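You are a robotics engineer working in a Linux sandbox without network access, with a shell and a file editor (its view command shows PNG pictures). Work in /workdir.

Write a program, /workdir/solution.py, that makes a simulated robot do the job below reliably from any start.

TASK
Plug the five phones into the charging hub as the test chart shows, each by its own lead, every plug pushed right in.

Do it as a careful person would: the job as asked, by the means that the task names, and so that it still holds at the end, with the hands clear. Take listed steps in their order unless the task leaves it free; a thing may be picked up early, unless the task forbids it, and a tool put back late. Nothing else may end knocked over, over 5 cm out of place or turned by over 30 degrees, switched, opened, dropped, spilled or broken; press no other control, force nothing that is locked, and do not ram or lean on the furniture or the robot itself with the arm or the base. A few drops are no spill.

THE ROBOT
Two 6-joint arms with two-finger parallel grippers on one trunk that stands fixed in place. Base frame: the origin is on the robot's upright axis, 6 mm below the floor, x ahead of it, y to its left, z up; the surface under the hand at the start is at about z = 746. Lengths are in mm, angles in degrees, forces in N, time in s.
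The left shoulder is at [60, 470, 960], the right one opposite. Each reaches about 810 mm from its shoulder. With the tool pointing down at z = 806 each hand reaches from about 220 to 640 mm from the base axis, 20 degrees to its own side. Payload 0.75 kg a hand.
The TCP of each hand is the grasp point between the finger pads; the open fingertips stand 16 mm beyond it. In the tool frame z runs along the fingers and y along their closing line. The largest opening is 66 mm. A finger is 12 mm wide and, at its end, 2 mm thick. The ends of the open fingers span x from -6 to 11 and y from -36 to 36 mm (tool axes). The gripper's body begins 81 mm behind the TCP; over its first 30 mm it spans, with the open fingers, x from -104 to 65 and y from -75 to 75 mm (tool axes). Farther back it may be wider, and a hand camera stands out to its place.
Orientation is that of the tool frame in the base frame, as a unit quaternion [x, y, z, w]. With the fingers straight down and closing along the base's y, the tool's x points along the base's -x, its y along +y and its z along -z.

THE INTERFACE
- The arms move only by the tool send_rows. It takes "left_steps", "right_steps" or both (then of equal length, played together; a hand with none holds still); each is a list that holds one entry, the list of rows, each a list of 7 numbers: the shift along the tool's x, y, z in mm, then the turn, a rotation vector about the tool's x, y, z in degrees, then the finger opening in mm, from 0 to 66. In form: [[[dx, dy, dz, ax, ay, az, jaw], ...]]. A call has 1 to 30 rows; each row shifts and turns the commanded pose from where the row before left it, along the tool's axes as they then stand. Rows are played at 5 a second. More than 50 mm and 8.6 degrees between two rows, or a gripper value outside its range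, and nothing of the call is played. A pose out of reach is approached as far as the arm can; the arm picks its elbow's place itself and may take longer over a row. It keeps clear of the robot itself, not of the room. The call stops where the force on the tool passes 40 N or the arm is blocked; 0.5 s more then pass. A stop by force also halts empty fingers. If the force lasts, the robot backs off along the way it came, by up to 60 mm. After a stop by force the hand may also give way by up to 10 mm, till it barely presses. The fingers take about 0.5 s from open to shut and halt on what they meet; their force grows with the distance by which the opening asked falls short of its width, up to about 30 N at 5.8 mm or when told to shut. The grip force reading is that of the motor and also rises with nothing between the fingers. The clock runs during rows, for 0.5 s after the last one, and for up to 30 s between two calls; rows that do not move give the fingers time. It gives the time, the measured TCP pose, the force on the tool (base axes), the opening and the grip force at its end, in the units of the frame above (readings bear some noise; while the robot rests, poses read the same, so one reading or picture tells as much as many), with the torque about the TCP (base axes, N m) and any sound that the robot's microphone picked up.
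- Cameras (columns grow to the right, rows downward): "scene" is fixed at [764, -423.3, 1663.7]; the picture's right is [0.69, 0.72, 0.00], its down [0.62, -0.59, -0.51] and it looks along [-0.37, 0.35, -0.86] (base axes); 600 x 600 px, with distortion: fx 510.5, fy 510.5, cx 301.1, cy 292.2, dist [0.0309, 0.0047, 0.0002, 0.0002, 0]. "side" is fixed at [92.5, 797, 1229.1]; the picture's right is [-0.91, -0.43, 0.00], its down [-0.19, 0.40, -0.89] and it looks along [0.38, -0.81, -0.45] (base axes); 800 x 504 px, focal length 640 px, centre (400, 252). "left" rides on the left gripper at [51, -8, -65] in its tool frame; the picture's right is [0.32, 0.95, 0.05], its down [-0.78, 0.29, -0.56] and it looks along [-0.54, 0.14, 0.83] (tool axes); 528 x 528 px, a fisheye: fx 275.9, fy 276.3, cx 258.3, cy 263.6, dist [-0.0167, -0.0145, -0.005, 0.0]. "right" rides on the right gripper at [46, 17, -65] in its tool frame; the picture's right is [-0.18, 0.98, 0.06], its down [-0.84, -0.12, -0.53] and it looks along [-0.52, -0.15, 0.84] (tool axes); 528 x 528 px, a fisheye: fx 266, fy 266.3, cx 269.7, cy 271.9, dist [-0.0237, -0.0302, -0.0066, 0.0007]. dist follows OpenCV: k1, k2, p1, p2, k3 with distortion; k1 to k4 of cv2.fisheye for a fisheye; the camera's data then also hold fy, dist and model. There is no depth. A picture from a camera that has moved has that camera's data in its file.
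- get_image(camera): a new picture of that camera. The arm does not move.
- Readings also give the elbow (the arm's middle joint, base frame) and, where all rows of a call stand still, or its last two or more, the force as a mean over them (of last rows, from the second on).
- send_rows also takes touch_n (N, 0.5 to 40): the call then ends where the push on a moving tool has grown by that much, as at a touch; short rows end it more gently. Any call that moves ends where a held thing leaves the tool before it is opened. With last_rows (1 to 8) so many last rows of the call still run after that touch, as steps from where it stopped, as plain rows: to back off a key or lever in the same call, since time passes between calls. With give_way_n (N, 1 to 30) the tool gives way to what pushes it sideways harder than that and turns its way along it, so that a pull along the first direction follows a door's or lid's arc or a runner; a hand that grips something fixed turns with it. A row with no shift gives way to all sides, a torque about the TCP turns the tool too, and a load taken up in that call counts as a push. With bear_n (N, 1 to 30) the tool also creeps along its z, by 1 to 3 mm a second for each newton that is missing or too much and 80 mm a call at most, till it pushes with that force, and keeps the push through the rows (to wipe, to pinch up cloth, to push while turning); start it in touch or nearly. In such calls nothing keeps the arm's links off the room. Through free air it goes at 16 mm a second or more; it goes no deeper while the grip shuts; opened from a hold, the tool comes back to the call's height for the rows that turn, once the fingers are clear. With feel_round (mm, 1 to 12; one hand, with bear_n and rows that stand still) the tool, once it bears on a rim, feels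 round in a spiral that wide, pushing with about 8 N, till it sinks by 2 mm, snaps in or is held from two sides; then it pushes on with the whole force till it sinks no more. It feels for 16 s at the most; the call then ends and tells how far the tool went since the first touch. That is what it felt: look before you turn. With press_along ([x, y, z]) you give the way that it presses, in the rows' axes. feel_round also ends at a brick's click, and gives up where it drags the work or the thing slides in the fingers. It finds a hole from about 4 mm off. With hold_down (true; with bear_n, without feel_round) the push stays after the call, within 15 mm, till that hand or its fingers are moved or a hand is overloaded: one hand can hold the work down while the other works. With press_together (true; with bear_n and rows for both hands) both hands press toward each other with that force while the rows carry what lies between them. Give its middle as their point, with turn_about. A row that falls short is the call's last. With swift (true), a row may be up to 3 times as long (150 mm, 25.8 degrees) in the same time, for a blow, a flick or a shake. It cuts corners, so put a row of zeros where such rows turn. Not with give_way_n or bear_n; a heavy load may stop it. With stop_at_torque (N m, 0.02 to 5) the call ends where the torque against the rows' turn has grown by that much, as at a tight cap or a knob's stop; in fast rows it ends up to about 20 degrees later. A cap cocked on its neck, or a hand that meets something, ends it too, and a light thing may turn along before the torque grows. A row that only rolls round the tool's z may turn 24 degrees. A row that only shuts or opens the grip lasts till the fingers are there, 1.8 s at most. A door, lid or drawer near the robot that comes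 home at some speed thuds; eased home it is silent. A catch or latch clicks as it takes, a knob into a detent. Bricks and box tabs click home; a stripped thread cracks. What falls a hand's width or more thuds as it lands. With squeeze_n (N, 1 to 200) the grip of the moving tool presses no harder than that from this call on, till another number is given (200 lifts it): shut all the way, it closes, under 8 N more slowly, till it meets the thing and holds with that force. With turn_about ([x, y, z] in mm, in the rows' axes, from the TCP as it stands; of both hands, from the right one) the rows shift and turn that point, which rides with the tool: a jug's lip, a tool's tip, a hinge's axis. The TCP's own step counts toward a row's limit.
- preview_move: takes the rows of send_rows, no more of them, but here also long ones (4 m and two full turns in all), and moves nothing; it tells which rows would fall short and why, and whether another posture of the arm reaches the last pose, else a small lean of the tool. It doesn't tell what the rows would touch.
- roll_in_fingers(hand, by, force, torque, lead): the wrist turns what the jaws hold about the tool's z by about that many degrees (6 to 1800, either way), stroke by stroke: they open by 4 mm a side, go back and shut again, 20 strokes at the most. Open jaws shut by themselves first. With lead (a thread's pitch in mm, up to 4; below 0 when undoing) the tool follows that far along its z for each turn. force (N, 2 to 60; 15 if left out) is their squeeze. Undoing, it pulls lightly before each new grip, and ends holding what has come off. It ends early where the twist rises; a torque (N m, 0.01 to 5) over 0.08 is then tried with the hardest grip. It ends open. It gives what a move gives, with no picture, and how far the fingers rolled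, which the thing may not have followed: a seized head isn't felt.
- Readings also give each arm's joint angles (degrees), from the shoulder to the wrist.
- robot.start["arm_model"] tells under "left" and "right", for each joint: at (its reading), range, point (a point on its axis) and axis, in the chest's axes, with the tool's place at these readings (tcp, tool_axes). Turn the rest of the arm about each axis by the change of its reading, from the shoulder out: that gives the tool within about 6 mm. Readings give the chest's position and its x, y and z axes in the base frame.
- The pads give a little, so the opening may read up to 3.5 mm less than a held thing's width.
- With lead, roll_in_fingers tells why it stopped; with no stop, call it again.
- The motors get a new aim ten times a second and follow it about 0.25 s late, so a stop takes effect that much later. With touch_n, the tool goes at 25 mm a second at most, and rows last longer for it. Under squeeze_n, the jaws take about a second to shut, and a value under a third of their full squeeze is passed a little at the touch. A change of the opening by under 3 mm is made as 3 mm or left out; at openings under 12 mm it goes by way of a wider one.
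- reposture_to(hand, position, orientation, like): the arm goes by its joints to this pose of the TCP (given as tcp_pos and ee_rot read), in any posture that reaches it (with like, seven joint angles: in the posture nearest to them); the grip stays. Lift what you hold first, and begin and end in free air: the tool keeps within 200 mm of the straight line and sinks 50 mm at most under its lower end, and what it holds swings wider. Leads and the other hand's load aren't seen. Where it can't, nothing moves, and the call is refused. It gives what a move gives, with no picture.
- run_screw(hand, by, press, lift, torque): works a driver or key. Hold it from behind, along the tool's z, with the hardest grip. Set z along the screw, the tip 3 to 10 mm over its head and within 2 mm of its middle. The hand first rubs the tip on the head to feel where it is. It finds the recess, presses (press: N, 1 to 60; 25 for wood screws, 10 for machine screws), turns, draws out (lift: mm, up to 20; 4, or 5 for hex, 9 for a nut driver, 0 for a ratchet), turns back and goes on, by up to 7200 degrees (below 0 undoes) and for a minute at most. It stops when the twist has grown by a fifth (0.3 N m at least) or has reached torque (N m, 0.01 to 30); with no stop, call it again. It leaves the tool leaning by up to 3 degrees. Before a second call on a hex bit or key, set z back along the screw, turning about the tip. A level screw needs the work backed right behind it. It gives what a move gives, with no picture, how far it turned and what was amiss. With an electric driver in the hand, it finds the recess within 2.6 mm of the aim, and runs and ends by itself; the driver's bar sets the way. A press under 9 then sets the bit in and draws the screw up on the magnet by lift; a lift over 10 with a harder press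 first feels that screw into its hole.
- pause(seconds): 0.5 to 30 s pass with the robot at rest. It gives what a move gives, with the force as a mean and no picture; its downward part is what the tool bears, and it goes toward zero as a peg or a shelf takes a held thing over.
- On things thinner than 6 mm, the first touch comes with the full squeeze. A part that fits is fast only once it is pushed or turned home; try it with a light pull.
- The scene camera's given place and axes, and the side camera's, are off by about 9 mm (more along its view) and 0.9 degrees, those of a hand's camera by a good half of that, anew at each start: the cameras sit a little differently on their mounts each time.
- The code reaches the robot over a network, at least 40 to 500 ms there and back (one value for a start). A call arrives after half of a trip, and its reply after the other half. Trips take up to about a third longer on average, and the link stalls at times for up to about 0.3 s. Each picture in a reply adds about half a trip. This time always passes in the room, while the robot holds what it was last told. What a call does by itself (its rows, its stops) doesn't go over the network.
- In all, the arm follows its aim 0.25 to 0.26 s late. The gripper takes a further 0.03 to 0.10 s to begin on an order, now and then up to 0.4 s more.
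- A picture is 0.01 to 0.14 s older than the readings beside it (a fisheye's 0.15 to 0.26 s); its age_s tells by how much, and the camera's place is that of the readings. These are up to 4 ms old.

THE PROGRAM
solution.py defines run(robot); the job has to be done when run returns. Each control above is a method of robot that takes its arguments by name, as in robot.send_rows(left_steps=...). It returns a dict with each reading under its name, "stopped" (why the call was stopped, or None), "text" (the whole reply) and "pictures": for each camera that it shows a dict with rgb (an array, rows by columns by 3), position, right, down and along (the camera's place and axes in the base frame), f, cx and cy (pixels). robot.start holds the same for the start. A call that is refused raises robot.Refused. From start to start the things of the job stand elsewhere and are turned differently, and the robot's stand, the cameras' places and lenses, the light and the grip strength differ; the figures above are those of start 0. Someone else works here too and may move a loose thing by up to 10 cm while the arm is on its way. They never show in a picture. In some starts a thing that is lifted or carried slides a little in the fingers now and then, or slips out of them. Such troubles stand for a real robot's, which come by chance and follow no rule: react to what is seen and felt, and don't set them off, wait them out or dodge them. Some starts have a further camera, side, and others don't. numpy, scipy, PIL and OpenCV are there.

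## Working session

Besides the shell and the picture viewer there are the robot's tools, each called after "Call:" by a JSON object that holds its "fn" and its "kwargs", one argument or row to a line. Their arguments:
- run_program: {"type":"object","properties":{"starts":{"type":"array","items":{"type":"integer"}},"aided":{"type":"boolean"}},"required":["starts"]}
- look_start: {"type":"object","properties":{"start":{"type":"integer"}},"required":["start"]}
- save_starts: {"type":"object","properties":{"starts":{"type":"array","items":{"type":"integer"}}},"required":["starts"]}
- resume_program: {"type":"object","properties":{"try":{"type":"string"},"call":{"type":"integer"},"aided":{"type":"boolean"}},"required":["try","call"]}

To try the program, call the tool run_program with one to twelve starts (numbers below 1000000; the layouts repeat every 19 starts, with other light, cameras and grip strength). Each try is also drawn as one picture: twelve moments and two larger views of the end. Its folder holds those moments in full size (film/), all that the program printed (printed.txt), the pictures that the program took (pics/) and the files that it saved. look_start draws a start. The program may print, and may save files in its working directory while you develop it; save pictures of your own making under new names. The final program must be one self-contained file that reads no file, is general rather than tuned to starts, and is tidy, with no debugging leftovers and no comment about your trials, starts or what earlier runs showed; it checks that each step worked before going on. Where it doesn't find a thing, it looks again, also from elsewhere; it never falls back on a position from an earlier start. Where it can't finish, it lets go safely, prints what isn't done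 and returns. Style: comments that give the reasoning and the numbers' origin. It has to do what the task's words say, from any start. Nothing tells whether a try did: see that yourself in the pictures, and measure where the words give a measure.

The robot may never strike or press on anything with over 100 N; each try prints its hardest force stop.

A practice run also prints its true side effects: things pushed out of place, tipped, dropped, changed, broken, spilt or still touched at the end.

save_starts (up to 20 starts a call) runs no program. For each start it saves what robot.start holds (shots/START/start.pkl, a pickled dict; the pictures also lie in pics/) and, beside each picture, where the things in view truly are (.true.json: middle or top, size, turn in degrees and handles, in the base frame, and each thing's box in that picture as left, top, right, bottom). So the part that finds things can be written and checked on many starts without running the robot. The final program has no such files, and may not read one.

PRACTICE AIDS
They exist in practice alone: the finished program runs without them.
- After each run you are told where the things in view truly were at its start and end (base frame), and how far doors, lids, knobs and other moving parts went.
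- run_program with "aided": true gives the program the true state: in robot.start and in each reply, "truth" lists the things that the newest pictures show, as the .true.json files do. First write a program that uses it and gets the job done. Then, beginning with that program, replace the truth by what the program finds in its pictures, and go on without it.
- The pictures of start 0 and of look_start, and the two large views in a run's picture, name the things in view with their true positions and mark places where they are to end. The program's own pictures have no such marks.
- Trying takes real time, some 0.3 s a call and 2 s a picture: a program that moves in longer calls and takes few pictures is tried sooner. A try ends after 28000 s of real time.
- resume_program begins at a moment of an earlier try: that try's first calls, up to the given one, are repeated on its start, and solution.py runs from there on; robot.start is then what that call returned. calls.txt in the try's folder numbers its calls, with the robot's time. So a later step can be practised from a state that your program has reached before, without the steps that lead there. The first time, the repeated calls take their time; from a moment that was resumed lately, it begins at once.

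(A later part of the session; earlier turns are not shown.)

```bash
cd /workdir && cat src/70_job.py | head -400
```

```text
# ---------------------------------------------------------------- the job

# How far in front of its port a held plug is measured: there its tip shows against something plain.
STANDOFF = {"wide": 22.0, "slim": 48.0}
ALOFT = 110.0       # carried this high, a plug passes over the cables that arch down from the phones
PLAY = 2.2          # a tug on its cable can draw a plug 1.5 mm out before its catch holds; pictures add some doubt
OPEN_BENCH = [290, -470], [600, 470]        # least and greatest x and y at which a cable is let go: well on the bench
# Where to try in turn after meeting the rim (across, up). A nose goes in from up to about 1 mm off.
RETRIES = [(0, 0), (0, 0.9), (0, -0.9), (1.2, 0), (-1.2, 0), (0, 2), (0, -2)]
# One round of wiggling for each newton of push: force ahead, left and up, and torque about the upright (N m).
WIGGLE = np.array([[1, 0.3 * y, 0.35 * z, 0, 0, 0.025 * z] for y, z in
                   [(1, 0), (1, 1), (0, 1), (-1, 1), (-1, 0), (-1, -1), (0, -1), (1, -1), (0, 0), (0, 0)]])


class Plug:
    """One end of a lead and the port it belongs in."""

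    def __init__(self, colour, shape, port):
        self.colour, self.hue, self.shape, self.port = colour, HUES[colour], shape, port
        self.name = f"the {shape.kind} {colour} plug"
        self.mate = self.centre = self.shade = None
        self.yaw = self.gap = 0.0
        self.begun = self.dragged = self.unruly = self.pushed_again = False
        self.failures = self.slants = self.rolls = 0
        self.misses = []                        # where a grip on it or its cable has failed
        self.under = collections.Counter()      # by how many crossings its lead lies under that of another plug

    @property
    def seated(self):
        return self.port.filled

    def seated_centre(self):
        return self.port.centre - self.port.axes[:, 0] * self.shape.length / 2

    def whereabouts(self):
        return next(place for place in (self.centre, self.mate.centre, self.port.centre) if place is not None)

    def misses_at(self, place):
        return sum(np.linalg.norm(place - miss) < 15 for miss in self.misses)

    def likeness(self, sighting):
        """How well a sighting suits this plug by outline, shade and place; below 0 it is something else."""
        gain = (sighting.fits[self.shape].overlap - 0.52) / 0.02 - 2 * self.misses_at(sighting.centre)
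        gain -= (np.log(sighting.shade / self.shade) / (0.15 if self.hue == "white" else 0.35)) ** 2
        if self.centre is not None:
            gain -= min(np.linalg.norm(sighting.centre - self.centre) / (120 if self.dragged else 50), 3.0) ** 2
        return gain

    def seen_as(self, sighting):
        _, self.centre, self.yaw = sighting.fits[self.shape]
        self.dragged = False


def ranked(options):
    """Of (merit, choice) pairs, the possible choices from the best down."""
    return (choice for merit, choice in sorted(options, key=lambda option: -option[0]) if merit > -np.inf)


def pair_up(plugs, sightings):
    """Which sighting is which plug, for those that have one."""
    gains = np.array([[max(plug.likeness(one), 0.0) for one in sightings] for plug in plugs])
    return {plugs[i]: sightings[j] for i, j in zip(*linear_sum_assignment(-gains)) if gains[i, j] > 0}


def strongest(sightings, count):
    """The places where most pictures agree on a plug, each with its best fits and its median shade."""
    places = []
    while sightings and len(places) < count:
        groups = [[other for other in sightings if np.linalg.norm(other.centre - one.centre) < 10] for one in sightings]
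        group = max(groups, key=lambda group: sum((one.overlap - 0.5) ** 3 for one in group))
        fits = {shape: max((one.fits[shape] for one in group), key=lambda fit: fit.overlap) for shape in group[0].fits}
        places.append(Sighting(fits, np.median([one.shade for one in group])))
        sightings = [one for one in sightings if one not in group]
    return [place for place in places if place.overlap > 0.64]


class Job(Workshop):
    def __init__(self, robot):
        super().__init__(robot)
        self.plugs, self.shapes = [], []
        self.taken = self.hold = None       # the plug in hand as it was picked up, and as it was last seen

    # -------- finding plugs

    def on_bench(self, point):
        return np.r_[point[:2], self.bench.z + LYING]

    def plan(self, view, centre, reach):
        return Plan(view, self.on_bench(centre), reach, self.station.solids())

    def look_down(self, target, yaw, distance, tilt=0):
        """From as steeply above as can be, and along `yaw` if possible, so that a plug hides nothing beside it."""
        radial = sorted((np.arctan2(*(target - arm.chain.points[1])[1::-1]) for arm in self.arms), key=abs)
        for farther, leans in ((0, (-10, 0)), (50, (-10, 0)), (0, (10, 20)), (50, (10, 20, 30, 40))):
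            view = self.look_at(target, distance + farther, 15, [yaw, yaw / 2, 0.0] + radial, np.add(leans, tilt))
            if view:
                return view
        return None

    def sweep(self, first):
        """Pictures that between them cover the bench round the station, the nearest to `first` first."""
        spots = [self.station.at(x, side * y, LYING) for side in (1, -1) for x, y in
                 ((-110, 60), (-90, 200), (10, 210), (-50, 350), (80, 300), (190, 300), (60, 440), (200, 440), (120, 560))]
        for spot in sorted(spots, key=lambda spot: np.linalg.norm(spot - first)):
            view = abs(spot[1]) < 560 and self.look_down(spot, 0.0, 230)
            if view:
                yield self.plan(view, spot, 170)

    def take_stock(self):
        """Find all ten plugs while they lie free. Of two colourless ones the brighter is the white one."""
        white = np.mean([arm.lens.white[1] / arm.lens.wood[1] for arm in self.arms])
        for plug in self.plugs:
            plug.shade = 1.05 * white * LEAD_COLOURS[plug.colour][1]
        plans = (self.plan(view, view.eye + 200 * view.axes[:, 2], 220) for view in self.bench.views[:2 * len(SURVEY)])
        further = self.sweep(self.station.at(200, 0, 0))
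        sightings, found = {hue: [] for hue in HUES.values()}, {}
        while plans:
            for plan in plans:
                for hue, seen in sightings.items():
                    seen += plan.sightings(self.shapes, hue)
            found = {}
            for hue, seen in sightings.items():
                alike = [plug for plug in self.plugs if plug.hue == hue]
                found |= pair_up(alike, strongest(seen, len(alike)))
            plans = list(itertools.islice(further, len(found) < len(self.plugs)))
        for plug, sighting in found.items():
            print('stock', plug.name, sighting.centre, round(sighting.overlap, 2), round(float(sighting.shade / plug.shade), 2))  #DBG
            plug.seen_as(sighting)
            plug.shade = sighting.shade

    def note_crossings(self):
        for arm in self.arms:
            views = [view for view in self.bench.views if view.side == arm.side]
            for *hues, place in crossings(views, self.station.at(50, 330 * arm.sign, LYING), self.station.solids()):
                upper, lower = (min((plug for plug in self.plugs if plug.hue == hue),
                                    key=lambda plug: np.linalg.norm(plug.whereabouts() - place)) for hue in hues)
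                print('NOTE crossing', upper.colour, 'over', lower.colour, place)  #DBG
                for high, low in itertools.product((upper, upper.mate), (lower, lower.mate)):
                    low.under[high] += 1
                    high.under[low] -= 1

    def spot(self, plug, plan):
        """The plug's sighting in this picture, if it has one. Notes on the way where those like it lie."""
        sightings = plan.sightings(self.shapes, plug.hue)
        found = pair_up([other for other in self.plugs if other.hue == plug.hue and not other.seated], sightings)
        print('spot', plug in found, [(*(round(f.overlap, 2) for f in o.fits.values()), round(float(o.shade / plug.shade), 2), *o.centre[:2].round().tolist(), round(np.degrees(o.fits[plug.shape].yaw))) for o in sightings])  #DBG
        for other, sighting in found.items():
            if other is not plug and sighting.overlap > SURE:
                other.seen_as(sighting)
        return found.get(plug)

    def close_in(self, plug):
        """Go from where the plug was last seen to a picture from right above it; None if it is not there."""
        sure = None
        for turned, tilt in ((0.0, 0), (0.8, 20), (-0.8, 20)):      # a cable may hide it from one side
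            for _ in range(3):
                target, roughly = plug.centre, plug.dragged
                view = self.look_down(target, *((turned, 230) if roughly else (plug.yaw + turned, 165)), tilt)
                plan = view and self.plan(view, target, 180)
                sighting = plan and self.spot(plug, plan)
                if not sighting:
                    break
                plug.seen_as(sighting)
                if np.linalg.norm(plug.centre - target) < 30 and not roughly:
                    return plan
                sure = plan if sighting.overlap > SURE else None
        return sure

    def find(self, plug):
        """A fresh picture of the plug, wherever it lies now; None if it is nowhere to be seen on the bench."""
        if plug.centre is not None and (plan := self.close_in(plug)):
            return plan
        last, unsure = plug.centre, []
        for wide in self.sweep(plug.whereabouts()):
            sighting = self.spot(plug, wide)
            if sighting and sighting.overlap > SURE:
                plug.seen_as(sighting)
                return self.close_in(plug) or wide
            unsure += [sighting] if sighting else []
        for sighting in sorted(unsure, key=plug.likeness, reverse=True)[:3]:
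            plug.seen_as(sighting)
            if plan := self.close_in(plug):
                return plan
        plug.centre = last
        return None

    # -------- planning

    def grasp(self, arm, shape, centre, yaw, lean, twist=0, roll=0):
        """Tool pose that takes a lying plug by its sides with the fingertips on the bench, and the hold it gives.

        Angles in degrees. Closing, the fingers turn the plug through a small `twist` or `roll`.
        """
        R = tool_axes(yaw + np.radians(twist), np.radians(lean), np.radians(roll))
        tips = (FINGER[:4] + [0, shape.width / 2 + 3, 0])
        tips = np.r_[tips, tips * [1, -1, 1]] @ R.T
        p = np.r_[centre[:2] - tips.mean(0)[:2], centre[2] - LYING - tips[:, 2].min()]
        middle = (centre + (shape.height / 2 - LYING) * UP - p) @ R * [1, 0, 1]
        return p, R, Hold(arm, shape, middle, tool_axes(np.pi * (abs(twist) > 90), np.radians(lean)).T)

    def room_at_port(self, hold, port):
        """The arm's room for pushing the plug in as it is held; below 0 if that cannot be done."""
        poses = [hold.at_port(port, [x, 0, 0]) for x in (-STANDOFF[port.kind], hold.shape.nose + 4)]
        fingertip = ((FINGER[:4] - hold.centre) @ hold.axes)[:, 0].max()
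        lean = np.degrees(np.arctan2(hold.axes[2, 0], -hold.axes[0, 0]))
        if not 8 < lean < 48 or fingertip > hold.shape.length / 2 - 2 or self.clearance(*poses[0], 30) < 2:
            return -90.0
        return min(hold.arm.chain.room(*pose) for pose in poses)

    def ease(self, arm, p, R, jaw):
        """The room for coming down to this pose, from 0 to 1; far below 0 if out of reach or too near the station."""
        gap = min(self.clearance(p + height * UP, R, jaw) for height in (0, 30, 60))
        room = -90.0 if gap < 3 else min(arm.chain.room(p + height * UP, R) for height in (0, 40))
        return -np.inf if room < 1.5 else (min(room, 8) + min(gap, 8)) / 16

    def merit(self, p, R, hold, lean=31, twist=0, roll=0):
        """How good a grasp is: 1 with ample room and the hand square to the plug at its usual lean."""
        return self.ease(hold.arm, p, R, hold.shape.width + 12) - abs(lean - 31) / 80 - (abs(twist) + abs(roll)) / 27

    def direct_grasp(self, plug):
        """The best grasp after which the same hand can push the plug in; None if there is none."""
        options = []
        for arm, lean in itertools.product(self.arms, (31, 25, 37, 19, 13)):
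            room = self.room_at_port(self.grasp(arm, plug.shape, plug.centre, plug.yaw, lean)[2], plug.port)
            for twist in (0, 10, -10, 20, -20) if room > 5 else ():
                grasp = self.grasp(arm, plug.shape, plug.centre, plug.yaw, lean, twist)
                options.append((self.merit(*grasp, lean, twist) + min(room, 12) / 16, grasp))
        return next(ranked(options), None)

    def resting_places(self, plug, hold, roll=0):
        """Where this hand can lay the plug so that a direct grasp follows, the handiest first.

        Gives the plug's middle and yaw there and the tool's pose, which may be rolled about the plug (degrees).
        """
        # The cable will trail toward `bend`. Pushed back on itself it rears up and twists the plug; a plug that has
        # given trouble is therefore drawn well away from its other end.
        mate, options = plug.mate, []
        bend, length, care = plug.centre - 200 * heading(plug.yaw)[:, 0], 200, 1
        if plug.unruly and mate.centre is not None:
            end = mate.port if mate.seated else mate
            bend, length, care = end.centre - 100 * heading(end.yaw)[:, 0], 300, 4
        for x, y, yaw in itertools.product(range(290, 600, 30), range(-450, 460, 30), np.radians(range(-75, 76, 25))):
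            centre = self.on_bench([x, y])
            local = self.station.local(centre)
            in_front = abs(local[1]) < 170 and local[0] > -85      # seated plugs stand out 45 mm from the hub
            taut = mate.seated and np.linalg.norm(centre - mate.port.centre) > 330
            in_vain = plug.unruly and np.linalg.norm(centre - plug.centre) < 70
            if not (in_front or taut or in_vain) and self.station.clearance(centre[None]) > 55:
                trail = centre - bend
                buckle = 55 * abs(wrap(yaw - np.arctan2(trail[1], trail[0]))) + max(0, length - np.linalg.norm(trail))
                effort = (np.linalg.norm(centre - plug.centre) + 0.7 * np.linalg.norm(centre - plug.port.centre)
                          + care * buckle + 25 * yaw ** 2)
                options.append((-effort, (centre, yaw)))
        takers = [(arm, lean) for arm in self.arms for lean in (31, 19)
                  if self.room_at_port(self.grasp(arm, plug.shape, plug.centre, 0.0, lean)[2], plug.port) > 5]
        for centre, yaw in ranked(options):
            # Rolled, the lower finger needs room to open.
            p, R = hold.tool_pose(centre + UP * (8 if roll else 1), heading(yaw) @ turn([np.radians(roll), 0, 0]))
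            # The stiff cable may turn the plug once it is let go, so the next grasp needs some leeway.
            if self.clearance(p, R, 30) > 4 and hold.arm.chain.room(p, R) > 3 and any(
                    all(self.merit(*self.grasp(arm, plug.shape, centre, yaw + turned, lean)) > 0.8
                        for turned in (-0.35, 0.35)) for arm, lean in takers):
                yield centre, yaw, p, R

    def fetching_grasp(self, plug):
        """The best of all grasps that can bring the plug to a resting place; None if there is none."""
        options = []
        # Rolled by more than this, the upper fingertip would pass over the plug.
        for arm, lean, twist, flip, roll in itertools.product(
                self.arms, (45, 40, 30, 20, 10, 0, -10, -20, -30), (0, 13, -13, 26, -26), (0, 180), (0, 11, -11)):
            grasp = self.grasp(arm, plug.shape, plug.centre, plug.yaw, lean, twist + flip, roll)
            options.append((self.merit(*grasp, lean, twist, roll) - 0.2 * bool(flip), grasp))
        best = itertools.islice(ranked(options), 8)
        return next((grasp for grasp in best if next(self.resting_places(plug, grasp[2]), None)), None)

    def hauling_grasp(self, plug, strands, origin, shift):
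        """Of these places on its cable, the one by which the plug can be drawn farthest along `shift`.

        Gives the place, the cable's yaw, the arm, its pose and where the hand is to go; None if none will do.
        """
        options, way = [], unit(shift)
        for place, yaw in strands:
            run = self.on_bench(np.clip((place + shift)[:2], *OPEN_BENCH)) - place
            ahead, aside = (place - origin) @ way, abs(cross(way, place - origin)[2])
            if run @ way > 40:
                options.append((min(ahead, 150) - aside / 2 + run @ way - 100 * plug.misses_at(place), (place, yaw, run)))
        for place, yaw, run in ranked(options):
            for roll, lean, arm, flip in itertools.product((0, 11, -11), (0, 15, -15, 30), self.arms, (0, 180)):
                p, R, _ = self.grasp(arm, self.shapes[1], place, yaw, lean, flip, roll)
                if all(self.ease(arm, end, R, 15) > 0.7 for end in (p, p + run)):
                    return place, yaw, arm, p, R, p + run
        return None

    # -------- handling

    @staticmethod
    def finger_gaps(plug, plan):
        """How far to the plug's left and right a fingertip may come down without enclosing a neighbour."""
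        axes, gaps = heading(plug.yaw), []
        for outward in (axes[:, 1], -axes[:, 1]):
            points = plane_grid(plug.centre + (plug.shape.width / 2 + 9) * outward, outward, axes[:, 0], 6, 7, 1.0)
            bare = cv2.remap(plan.maps["wood"] + 1 - plan.known, plan.cells(points).astype(np.float32), None, cv2.INTER_LINEAR)
            free = 3 + np.r_[bare.mean(0)[1:] < 0.75, True].argmax()
            gaps.append(np.clip(free / 2 - 1, 3.0, 6.0))
        return gaps

    @staticmethod
    def shut_on(arm, p, R, axes, opening, play, **options):
        """Come straight down to p, at most `play` mm off across the axes, and shut; False if the way is barred."""
        arm.grip(opening, rows=1)
        aim = p.copy()
        for _ in range(3):
            arm.move(aim + 11 * UP, R, step=6)
            miss = (arm.p - p) @ axes[:, :2]
            print('   above', (arm.p - p) @ axes)  #DBG
            better = aim - 0.6 * axes[:, :2] @ miss
            if abs(miss[0]) < 2.5 and abs(miss[1]) < play or arm.chain.room(better - 3 * UP, R) < 0:
                break
            aim = better
            arm.move(aim + 22 * UP, R, step=10)
        for _ in range(3):
            aim[2] -= 1.0
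            arm.move(aim, R, step=4, free=False)
            high = arm.p[2] - p[2]
            if not 1.0 < high < CABLE + 2:
                break
        if high > CABLE + 2:
            # A finger stands on a neighbouring plug. Opening draws that aside.
            print('NOTE blocked', (arm.p - p) @ axes, arm.force)  #DBG
            arm.grip(opening + 16, rows=5)
            return False
        arm.grip(0, rows=5, **options)
        print('   shut', (arm.p - p) @ axes, arm.width)  #DBG
        return True

    def take(self, plug, grasp, left=5.0, right=5.0):
        """Grip the plug; True if it is held fit for pushing: not tilted, and not just by its upper half."""
        p, R, hold = grasp
        arm, shape, axes = hold.arm, plug.shape, heading(plug.yaw)
        p = p + axes[:, 1] * (left - right) / 2
        opening = shape.width + left + right + 18 * abs(R[:, 1] @ axes[:, 0])
        if not self.shut_on(arm, p, R, axes, opening, 0.4 * min(left, right)):
            arm.move(p + 35 * UP, R, step=12)
            raise Trouble(f"{plug.name} is hemmed in")
        other_end = plug.mate.shape.square_in(arm) and not plug.mate.seated
        if other_end or not shape.height - 2.4 < arm.width < np.hypot(shape.width, shape.height):
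            if other_end:
                plug.centre, plug.mate.centre = plug.mate.centre, plug.centre
            arm.grip(max(opening, arm.width + 4))
            arm.move(p + 35 * UP, R, step=12)
            raise Trouble(f"{plug.name} was not gripped cleanly")
        hold.centre += (p - arm.p) @ R * [1, 0, 1]
        self.taken = self.hold = hold
        plug.begun = True
        return shape.square_in(arm) and arm.p[2] - p[2] < 2.5

    def pick(self, plug, grasp, plan):
        p, R, hold = grasp
        left, right = self.finger_gaps(plug, plan)
        plug.misses.append(plug.centre)     # unless all goes well
        # The fingers come down shut and open only just above the plug, so that no arching cable gets between them.
        self.travel(hold.arm, p + heading(plug.yaw) @ [0, (left - right) / 2, 24], R, height=80, jaw=1)
        below = self.plan(hold.arm.look(), plug.centre, 0)
        middle = np.s_[Plan.HALF + 2:-Plan.HALF - 2, Plan.HALF + 2:-Plan.HALF - 2]
        print('pick', hold.arm.side, 'gaps', left, right, 'hue', np.array([below.maps[plug.hue][middle].mean(), below.known[middle].mean()]), 'z', R[:, 2] @ heading(plug.yaw), 'q', np.degrees(hold.arm.q).round())  #DBG
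        if below.maps["wood"][middle].mean() > 0.7:
            raise Trouble(f"{plug.name} has been moved")
        flat = self.take(plug, grasp, left, right)
        hold.arm.move(p + 35 * UP, R, step=12)
        plug.misses.pop()
        return flat

    def nudge(self, plug):
        """With the shut fingertips, push a plug sideways clear of the station; False if they find no room there."""
        way = max(np.outer([1, -1], heading(plug.yaw)[:, 1]),
                  key=lambda way: self.station.clearance((plug.centre + 20 * way)[None]))
        behind, run, options = plug.centre - (plug.shape.width / 2 + 2.5) * way, 45 * way, []
        for arm, yaw, lean, roll in itertools.product(self.arms, range(-90, 91, 15), (0, 20, 35), range(-30, 31, 15)):
            R = tool_axes(*np.radians([yaw, lean, roll]))
            tips = FINGER[:4:2] @ R.T
            p = behind - np.r_[tips.mean(0)[:2], tips[:, 2].min() + LYING - 1]
            options.append((min(self.ease(arm, end, R, 0) for end in (p, p + run)) - lean / 300, (arm, p, R)))
        for arm, p, R in ranked(options):
            plug.misses.append(plug.centre)
            self.travel(arm, p + 24 * UP, R, height=80, jaw=1)
            arm.move(p, R, step=4, free=False)
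            print('   down', arm.p - p, arm.force, R[:, 2])  #DBG
            arm.move(p + run, R, step=5, free=False)
            print('NOTE nudge', plug.name, plug.centre, run, arm.p - p, arm.force)  #DBG
            arm.move(p + run + 35 * UP, R, step=12)
            return True
        return False

    def haul(self, plug):
        """By its cable, draw a plug that cannot be seen or gripped toward the open bench beside the hub."""
        origin = self.on_bench(plug.whereabouts())
        shift = 150 * unit(self.station.at(0, np.copysign(340, self.station.local(origin)[1]), LYING) - origin)
        for wide in self.sweep(origin + shift):
            choice = self.hauling_grasp(plug, wide.strands(plug.hue, plug.shade), origin, shift)
            # Seen from right above, a cable that arches off the bench shows in its true place.
```

```bash
cd /workdir && cat src/70_job.py | tail -n +401
```

```text
            view = choice and self.look_down(choice[0], 0.0, 165)
            choice = view and self.hauling_grasp(plug, self.plan(view, choice[0], 0).strands(plug.hue, plug.shade), origin, shift)
            if choice:
                break
        else:
            raise Trouble(f"the cable of {plug.name} cannot be got hold of")
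        place, yaw, arm, p, R, goal = choice
        print('NOTE haul', plug.name, origin, place, round(np.degrees(yaw)), goal, arm.side)  #DBG
        plug.misses.append(place)           # unless all goes well
        self.travel(arm, p + 24 * UP, R, height=80, jaw=1)
        try:
            # Gripped this lightly, the cable slides through the fingers before it pulls a plug out of a port.
            if self.shut_on(arm, p, R, heading(yaw), 15, 2.5, squeeze_n=2) and CABLE - 1 < arm.width < CABLE + 2:
                self.travel(arm, goal + 5 * UP, R, height=80, step=12)
                print('   hauled', arm.width)  #DBG
                plug.misses.pop()
                plug.centre, plug.begun = origin + 0.8 * (goal - p), True
                plug.dragged = plug.mate.dragged = True
        finally:
            arm.grip(15, squeeze_n=200)
            arm.move(arm.p + 35 * UP, R, step=12)

    def carry(self, plug, p, R, height):
        """Round the front of the rack and the hub, so that the trailing cable is not laid over them."""
        arm, station, mate = self.hold.arm, self.station, plug.mate
        hub, rack = station.boxes()[:2, 1]
        here, there = station.local(arm.p), station.local(p)
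        posts = [(x, side * y) for side in (1, -1) for x, y in ((5, rack[1] + 30), (-70, hub[1] + 10))]
        by = [station.at(x, y, 0) for x, y in sorted(posts, key=lambda post: post[1] * np.sign(there[1] - here[1]))
              if min(here[1], there[1]) < y < max(here[1], there[1])
              and x < here[0] + (there[0] - here[0]) * (y - here[1]) / (there[1] - here[1])]
        if not mate.seated and mate.centre is not None:
            behind = mate.centre - self.on_bench(p)
            mate.centre = self.on_bench(p) + behind * min(1.0, 400 / np.linalg.norm(behind))       # the cable's reach
            mate.dragged = True
        self.travel(arm, p, R, height, by, step=22)
        if arm.width < 4:
            raise Trouble(f"{plug.name} slipped out of the fingers")

    def let_go(self):
        arm, self.hold = self.hold.arm, None
        p0 = arm.p  #DBG
        arm.relax()
        p1, f1 = arm.p, arm.force  #DBG
        arm.grip(max(arm.width + 11, 18))
        print('   letgo', p1 - p0, arm.p - p0, f1, arm.force)  #DBG
        arm.move(arm.p + 15 * UP - 25 * arm.R[:, 2], arm.R, step=12)

    def put_down(self, plug):
        """On bare wood. A plug that lay on its side, or again aslant, is tipped over, so that it falls flat."""
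        hold, arm = self.taken, self.hold.arm
        rolls = [0]
        plug.slants += not plug.shape.square_in(arm)
        if arm.width < plug.shape.width - 1.5 or plug.slants > 2 and not plug.shape.square_in(arm):
            plug.rolls += 1             # the cable's twist may roll it back; then two tilts the other way are due
            rolls = np.array([-48, -40, 48, 40, 0]) * (-1) ** (plug.rolls // 2)
        for roll in rolls:
            places = list(itertools.islice(self.resting_places(plug, hold, roll), 40))
            if places:
                break
        else:
            raise Trouble(f"there is no place to lay {plug.name} down")
        self.carry(plug, places[0][2] + 60 * UP, places[0][3], 70)
        view = arm.look()
        rgb = blur(view.rgb.astype(np.float32), 0.7)
        maps = hue_maps(rgb, view.lens, wood=local_wood(rgb, view.lens, view.unblocked()))
        bare = np.where(view.unblocked(), maps["wood"] + 0.7 * maps[plug.hue], np.float32(0.8))
        bare = [view.sample(bare, plane_grid(centre, *heading(yaw).T[:2], 30, 24, 1.0)).mean() for centre, yaw, *_ in places]
        centre, yaw, p, R = places[np.argmax(np.array(bare) - 0.001 * np.arange(len(places)))]
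        print('NOTE put down', plug.name, centre, round(np.degrees(yaw)), roll, round(float(max(bare)), 2))  #DBG
        self.carry(plug, p + 12 * UP, R, 0)
        arm.move(p, R, step=6, free=False)
        plug.centre, plug.yaw, plug.unruly = centre, yaw, True      # should it have to be laid down once more
        self.let_go()

    def tip_in(self, port):
        arm = self.hold.arm
        return (arm.p + arm.R @ self.hold.tip - port.centre) @ port.axes

    def line_up(self, port, across):
        """Bring the tip into the port's mouth. The joints stick, so a miss is mended by a fresh run-up."""
        hold, aim = self.hold, np.array(across, float)
        for allowed in (0.6, 0.7, 0.8, 1.0, np.inf):
            hold.arm.move(*hold.at_port(port, [-12, *aim]), step=5)
            hold.arm.move(*hold.at_port(port, [-1.3, *aim]), step=2.5)
            miss = self.tip_in(port)[1:] - across
            print('   lined', self.tip_in(port))  #DBG
            if np.abs(miss).max() < allowed:
                return
            aim -= 0.5 * miss

    def bear(self, port, tip, loads, lead):
        """With the tip at this place, exert loads given in the port's axes; gives where the tip has got to."""
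        hold = self.hold
        hold.arm.press(*hold.at_port(port, tip), hold.tip, (loads.reshape(-1, 3) @ port.axes.T).reshape(-1, 6), lead)
        print('   push', round(loads[0, 0]), self.tip_in(port), hold.arm.force @ port.axes, hold.arm.width)  #DBG
        return self.tip_in(port)

    def push(self, port, across, least=12):
        """Push ever harder along the port's axis, till the plug has snapped in or stays put under `least` newtons.

        The arm's friction leaves side forces of some newtons that cannot be felt but jam the nose; wiggling
        takes them through zero. Gives where the tip stood at each force.
        """
        arm, home = self.hold.arm, self.hold.shape.nose
        lead, snaps = arm.order - arm.q, arm.snaps
        mouth = [2.5, *across]
        tips = [self.bear(port, mouth, 0 * WIGGLE[-2:], lead)]
        for force in (3, 6, 9, 12, 15, 18, 21, 24, 27, 30):
            tip, snapped = tips[-1], arm.snaps > snaps
            # Against the rim, where a harder push would buckle, the tip gives under a millimetre from 3 to 12 N.
            # In the port it gives more, and a further quarter of a millimetre at least with each newton.
            on_rim = force > least and not snapped and tip[0] - tips[1][0] < 1.15 + (force - 15) / 4
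            if on_rim or tip[0] > home + 4 or np.linalg.norm(tip[1:] - across) > 4:
                break
            loads = force * WIGGLE[0 if force > 6 and not snapped else -2:]
            tips.append(self.bear(port, tip if tip[0] > 1.7 else mouth, loads, lead))
            if snapped and tips[-1][0] - tip[0] < 0.5:
                break
        return tips

    def withdraw(self, port):
        """Straight back out, pulling harder if the nose sticks."""
        arm = self.hold.arm
        arm.relax()
        for force in (4, 8, 12, 17, 23):
            if self.tip_in(port)[0] > 3 and arm.width > 4:
                self.bear(port, self.tip_in(port), -force * WIGGLE[-2:], arm.at_ease() - arm.q)
        arm.move(*self.hold.at_port(port, [-STANDOFF[port.kind], *np.clip(self.tip_in(port)[1:], -3, 3)]), step=4)

    def seat(self, plug, across):
        """Push, and let go if the plug was heard to snap in; else draw back."""
        arm, snaps = self.hold.arm, self.hold.arm.snaps
        try:
            tips = self.push(plug.port, across)
        finally:
            plug.port.filled = arm.snaps > snaps
        if plug.seated:
            arm.asides += [np.clip(tip[1], -2, 2) for tip in tips if tip[0] > 3][:1]       # just past the mouth
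            self.let_go()
        else:
            print('NOTE missed', plug.name, across, self.tip_in(plug.port))  #DBG
            self.withdraw(plug.port)
        return plug.seated

    def insert(self, plug):
        port, arm = plug.port, self.hold.arm
        # When the arm sets off from rest, its soft first joint trails the others, and the tip by about 0.6 mm.
        aside = sum(arm.asides) / (len(arm.asides) + 0.4) + 0.6 * arm.sign
        for across in np.add(RETRIES, [aside, 0]):
            measured, clarity = self.hold.measured(arm.look(), plug.hue)
            if clarity > CLEAR:
                self.hold = measured
            elif plug.failures < 2:
                raise Trouble(f"{plug.name} cannot be made out between the fingers")
            slid = np.linalg.norm(self.hold.centre - self.taken.centre) > 6
            if slid or not plug.shape.square_in(arm) or self.room_at_port(self.hold, port) < 1.5:
                raise Trouble(f"{plug.name} has shifted in the fingers")
            self.line_up(port, across)
            if self.seat(plug, across):
                return
            # The lead's own cable may hang across the port; it swings clear if the plug comes anew from farther off.
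            far_off = self.hold.at_port(port, [-65, 0, -8])
            if self.ease(arm, *far_off, arm.width) > 0:
                arm.move(*far_off, step=10)
                arm.move(*self.hold.at_port(port, [-STANDOFF[port.kind], 0, 0]), step=10)
        port.doubtful = True
        raise Trouble(f"{plug.name} does not go into {port.name}")

    def push_again(self, plug):
        """Grip a plug that stands partly out of its port, and push it home. The farther out, the more it droops."""
        port, gap = plug.port, plug.gap
        plug.pushed_again = True
        plug.centre = plug.seated_centre() + port.axes @ [-gap, 0, LYING - plug.shape.height / 2 - 0.12 * gap ** 2]
        plug.yaw = port.yaw
        grasp = self.direct_grasp(plug)
        if not grasp:
            raise Trouble(f"{plug.name} cannot be gripped at {port.name}")
        self.travel(grasp[2].arm, grasp[0] + 24 * UP, grasp[1], height=ALOFT, jaw=1)
        self.take(plug, grasp, 7.0, 7.0)
        port.filled, plug.gap = gap < PLAY, 0.0
        if plug.seated:
            self.push(port, self.tip_in(port)[1:], least=18)
            self.let_go()
        else:
            self.withdraw(port)
            self.insert(plug)

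    def connect(self, plug):
        """Pick the plug up and push it in; if no hand can do both, first bring it where and how one can."""
        port = plug.port
        if plug.gap:
            return self.push_again(plug)
        if port.doubtful:
            port.doubtful = False
            self.remap_port(port, [])
        for _ in range(5):
            plan = self.find(plug)
            if not plan:
                self.haul(plug)
                raise Trouble(f"{plug.name} was not found")
            direct = self.direct_grasp(plug)
            grasp = direct or self.fetching_grasp(plug)
            misses, cramped = plug.misses_at(plug.centre), self.station.clearance(plug.centre[None]) < 30
            if not grasp or misses + cramped > 1:
                if not (cramped and misses < 3 and self.nudge(plug)):
                    self.haul(plug)
            elif self.pick(plug, grasp, plan) and direct:
                self.carry(plug, *self.hold.at_port(port, [-STANDOFF[port.kind], 0, 0]), ALOFT)
                return self.insert(plug)
            else:
                self.put_down(plug)
        raise Trouble(f"{plug.name} does not stay where it can be taken")

    def recover(self, plug):
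        """After a mishap: lay down what is still held, and lift the hands."""
        if plug.gap:        # it has not left its port, so it is to be checked anew
            plug.port.filled, plug.gap = True, 0.0
        if self.hold:
            arm = self.hold.arm
            plug.centre = self.on_bench(arm.p + arm.R @ self.hold.centre)
            plug.yaw = np.arctan2(*(arm.R @ self.hold.axes)[1::-1, 0])
            plug.dragged, plug.unruly = arm.width < 4, True
            try:
                if not (plug.seated or plug.dragged):
                    if np.linalg.norm(self.tip_in(plug.port)) < 12:
                        self.withdraw(plug.port)
                    self.put_down(plug)
            finally:
                if self.hold:
                    self.let_go()
        for arm in self.arms:
            if arm.p[2] < self.bench.z + 40:
                arm.move(arm.p + 35 * UP, arm.R, step=12)

    def check(self, plug):
        """Look whether a plug is still right in, for a cable that was caught since may have drawn it out."""
        port, gaps = plug.port, []
        for swing, lean in ((0, 0), (-35, 10), (35, 10), (0, 25)):
            yaws = port.yaw + np.radians(swing + np.array([0, 10, -10]))
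            view = self.look_at(plug.seated_centre(), 125, 22, yaws, (lean, lean + 10, lean + 20))
            if view:
                home = Hold(None, plug.shape, (plug.seated_centre() - view.tcp) @ view.tool, view.tool.T @ port.axes)
                seen, clarity = home.measured(view, plug.hue, in_port=True)
                # A picture fixes the sight line well and the distance poorly; the port's height settles that.
                line = view.tcp + view.tool @ seen.centre - view.eye
                middle = view.eye + line * (port.centre[2] - view.eye[2]) / line[2]
                print('gap', plug.name, (plug.seated_centre() - middle) @ port.axes)  #DBG
                if clarity > CLEAR:
                    gaps.append((plug.seated_centre() - middle) @ port.axes[:, 0])
                    if np.median(gaps) < (1.0 if plug.pushed_again else 0.3):       # a flush plug reads -1 to 0.3
                        return
        if len(gaps) > 1:
            port.filled, plug.gap = False, np.median(gaps)
        else:
            view = self.view_port(port, 0)
            port.filled = not view or port.sight(view, [3, 3])[1] < PLAIN
            plug.centre, plug.dragged = self.on_bench(port.centre - 120 * port.axes[:, 0]), True
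        plug.failures += not plug.seated
        print('NOTE check', plug.name, plug.seated, gaps)  #DBG

    # -------- the whole

    def prepare(self):
        self.calibrate()
        self.find_station()
        self.map_ports()
        self.shapes = [Shape(self.station.hub[0]), Shape(self.station.phones[0])]
        for colour, *ports in self.read_wiring():
            wide, slim = (Plug(colour, shape, port) for shape, port in zip(self.shapes, ports))
            wide.mate, slim.mate = slim, wide
            self.plugs += [wide, slim]
        self.take_stock()
        self.note_crossings()

    def urgency(self, plug):
        """Of the lead, then of this end of it.

        Lead by lead, as a half-plugged one arches over its neighbours; the uppermost first, as one lifted from
        under another gets hooked in it; and else from the middle outward.
        """
        if plug.centre is None:
            return -100 - 30 * plug.failures, 0
        side, mate = np.sign(self.station.local(plug.centre)[1]), plug.mate
        wide, slim = (plug, mate) if plug.shape.kind == "wide" else (mate, plug)
        covered = any(count > 0 and not other.seated for other, count in plug.under.items())
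        lead = 45 * (plug.begun or mate.begun) - 12 * covered - side * self.station.local(wide.port.centre)[1] / 50
        # Carried across its own other end, a plug twists the cable, which then rolls or rears up.
        across_mate = not mate.seated and mate.centre is not None and side * (
            (plug.centre - mate.centre) @ (heading(plug.yaw) + heading(mate.yaw))[:, 1]) > 0
        # A phone's cable would hang in the way to a hub port right below it.
        in_the_way = any(abs((port.centre - slim.port.centre) @ port.axes[:, 1]) < 20
                         for port in self.station.hub if not port.filled)
        return (lead - 5 * in_the_way - 30 * (plug.failures // 2),
                -int(across_mate and not plug.begun) - 2 * (in_the_way and plug is slim))

    def open_ends(self):
        return [plug for plug in self.plugs if not plug.seated and plug.failures < 8]

    def work(self):
        while self.open_ends():
            plug = max(self.open_ends(), key=self.urgency)
            snapshot(self); print('=====', plug.name)  #DBG
            for step in (self.connect, self.recover, self.recover):
                try:
                    step(plug)
                    break
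                except Trouble as trouble:
                    print(f"Trying again: {trouble}.")
            plug.failures += not plug.seated
            if not self.open_ends():
                snapshot(self); print('===== check')  #DBG
                for plug in sorted(self.plugs, key=lambda plug: plug.port.centre[1]):
                    if plug.seated:
                        self.check(plug)


def run(robot):
    job = Job(robot)
    try:
        job.prepare()
        job.work()
    except Trouble as trouble:
        print(f"Stopping: {trouble}.")
    for arm in job.arms:
        try:
            job.park(arm)
        except Trouble as trouble:
            print(f"Not parked: {trouble}.")
    left = [plug.name for plug in job.plugs if not plug.seated]
    if left or not job.plugs:
        print("Not plugged in: " + (", ".join(left) or "any lead") + ".")
    else:
        print("All five phones are plugged in as the chart shows.")
```

```bash
cd /workdir && ls runs | tail -14 && ls runs/040*949441* && cat dev/t71.py && python3 dev/t71.py 040 2>&1 | tail -30
```

```text
039_start86
039_start87
040_start148722
040_start169195
040_start263337
040_start319511
040_start474597
040_start561595
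040_start589944
040_start618802
040_start710659
040_start80468
040_start813252
040_start949441
calls.txt
film
film.png
fits.pkl
log.pkl
log_00244.pkl
out.txt
pics
printed.txt
snap_113.pkl
snap_137.pkl
snap_182.pkl
snap_239.pkl
snap_272.pkl
snap_317.pkl
snap_342.pkl
snap_368.pkl
snap_393.pkl
snap_428.pkl
snap_457.pkl
solution.py
import re,glob,sys,numpy as np,collections
W=[];B=[]
for f in sorted(sum((glob.glob(f'/workdir/runs/{a}*/out.txt') for a in sys.argv[1:]),[])):
    g=collections.defaultdict(list); n=0; order=[]
    for l in open(f):
        if '===== check' in l: n+=1
        m=re.search(r'===== the (\w+) (\w+)',l)
        if m and n==0: order.append((m.group(1),m.group(2)))
        m=re.search(r'gap the (\w+) (\w+) plug \[([^\]]*)\]',l)
        if m and n==1: g[m.group(1),m.group(2)].append(float(m.group(3).split()[0]))
    s=f.split('/')[3].replace('start','')
    for kind in('wide','slim'):
        v=[g[kind,c][0] if g[kind,c] else np.nan for c in('red','white','blue','yellow','grey')]
        last=lambda k,c:max(i for i,o in enumerate(order) if o==(k,c))
        s+=' |'+''.join(f'{x:5.1f}'+('*' if last(kind,c)<last('wide' if kind=='slim' else 'slim',c) else ' ') for x,c in zip(v,('red','white','blue','yellow','grey')))
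        W+=list(np.array(v)-np.nanmedian(v));B.append(np.nanmedian(v))
    print(s)
print('within',1.48*np.nanmedian(np.abs([w for w in W if w!=0])),'between',np.std(B),np.mean(B[::2]),np.mean(B[1::2]))
040_148722 | -0.3  -0.1  -0.4  -0.1  -0.2* | -0.1* -0.5* -0.9* -0.8* -0.8 
040_169195 |  0.8  -0.6  -0.4* -0.5* -0.1* | -0.7* -0.7*  1.3  -1.2  -0.7 
040_263337 |  0.1  -0.2  -0.0* -0.3   0.1  | -0.6* -0.1* -0.3  -0.9* -0.2*
040_319511 | -0.5  -0.1  -0.1* -0.2  -0.2  | -0.6* -0.4*  0.2  -0.8* -0.8*
040_474597 |  0.0  -0.3* -0.1* -0.3  -0.3* | -0.4* -0.1  -0.1  -0.9* -0.4 
040_561595 | -0.6   0.3   4.5* -0.4  -0.3* |  0.4* -1.2* -0.7  -0.5* -1.0 
040_589944 | -0.2*  0.1   0.1* -0.1   0.1* | -0.6  -0.5* -0.2  -0.6*  0.0 
040_618802 | -0.1  -0.3  -0.4*  0.1  -0.2* | -1.2*  0.2* -0.3  -0.2* -0.4 
040_710659 | -0.2  -0.1  -0.5* -0.3   0.2* | -0.8* -0.5* -0.6  -0.6* -0.7 
040_80468 |  0.0  -0.1   0.0   3.6   0.0* | -0.4*  0.1* -0.9* -0.7* -0.5 
040_813252 | -0.2* -0.6  -0.2  -0.6  -0.1* | -0.4  -0.3* -0.1* -1.0* -0.8 
040_949441 | -0.0   0.1  -0.0  -1.0  -0.1* | -0.8* -0.2* -0.3* -0.4*  0.1 
within 0.27380000000000004 between 0.2237418527380755 -0.1625 -0.5025000000000001
```

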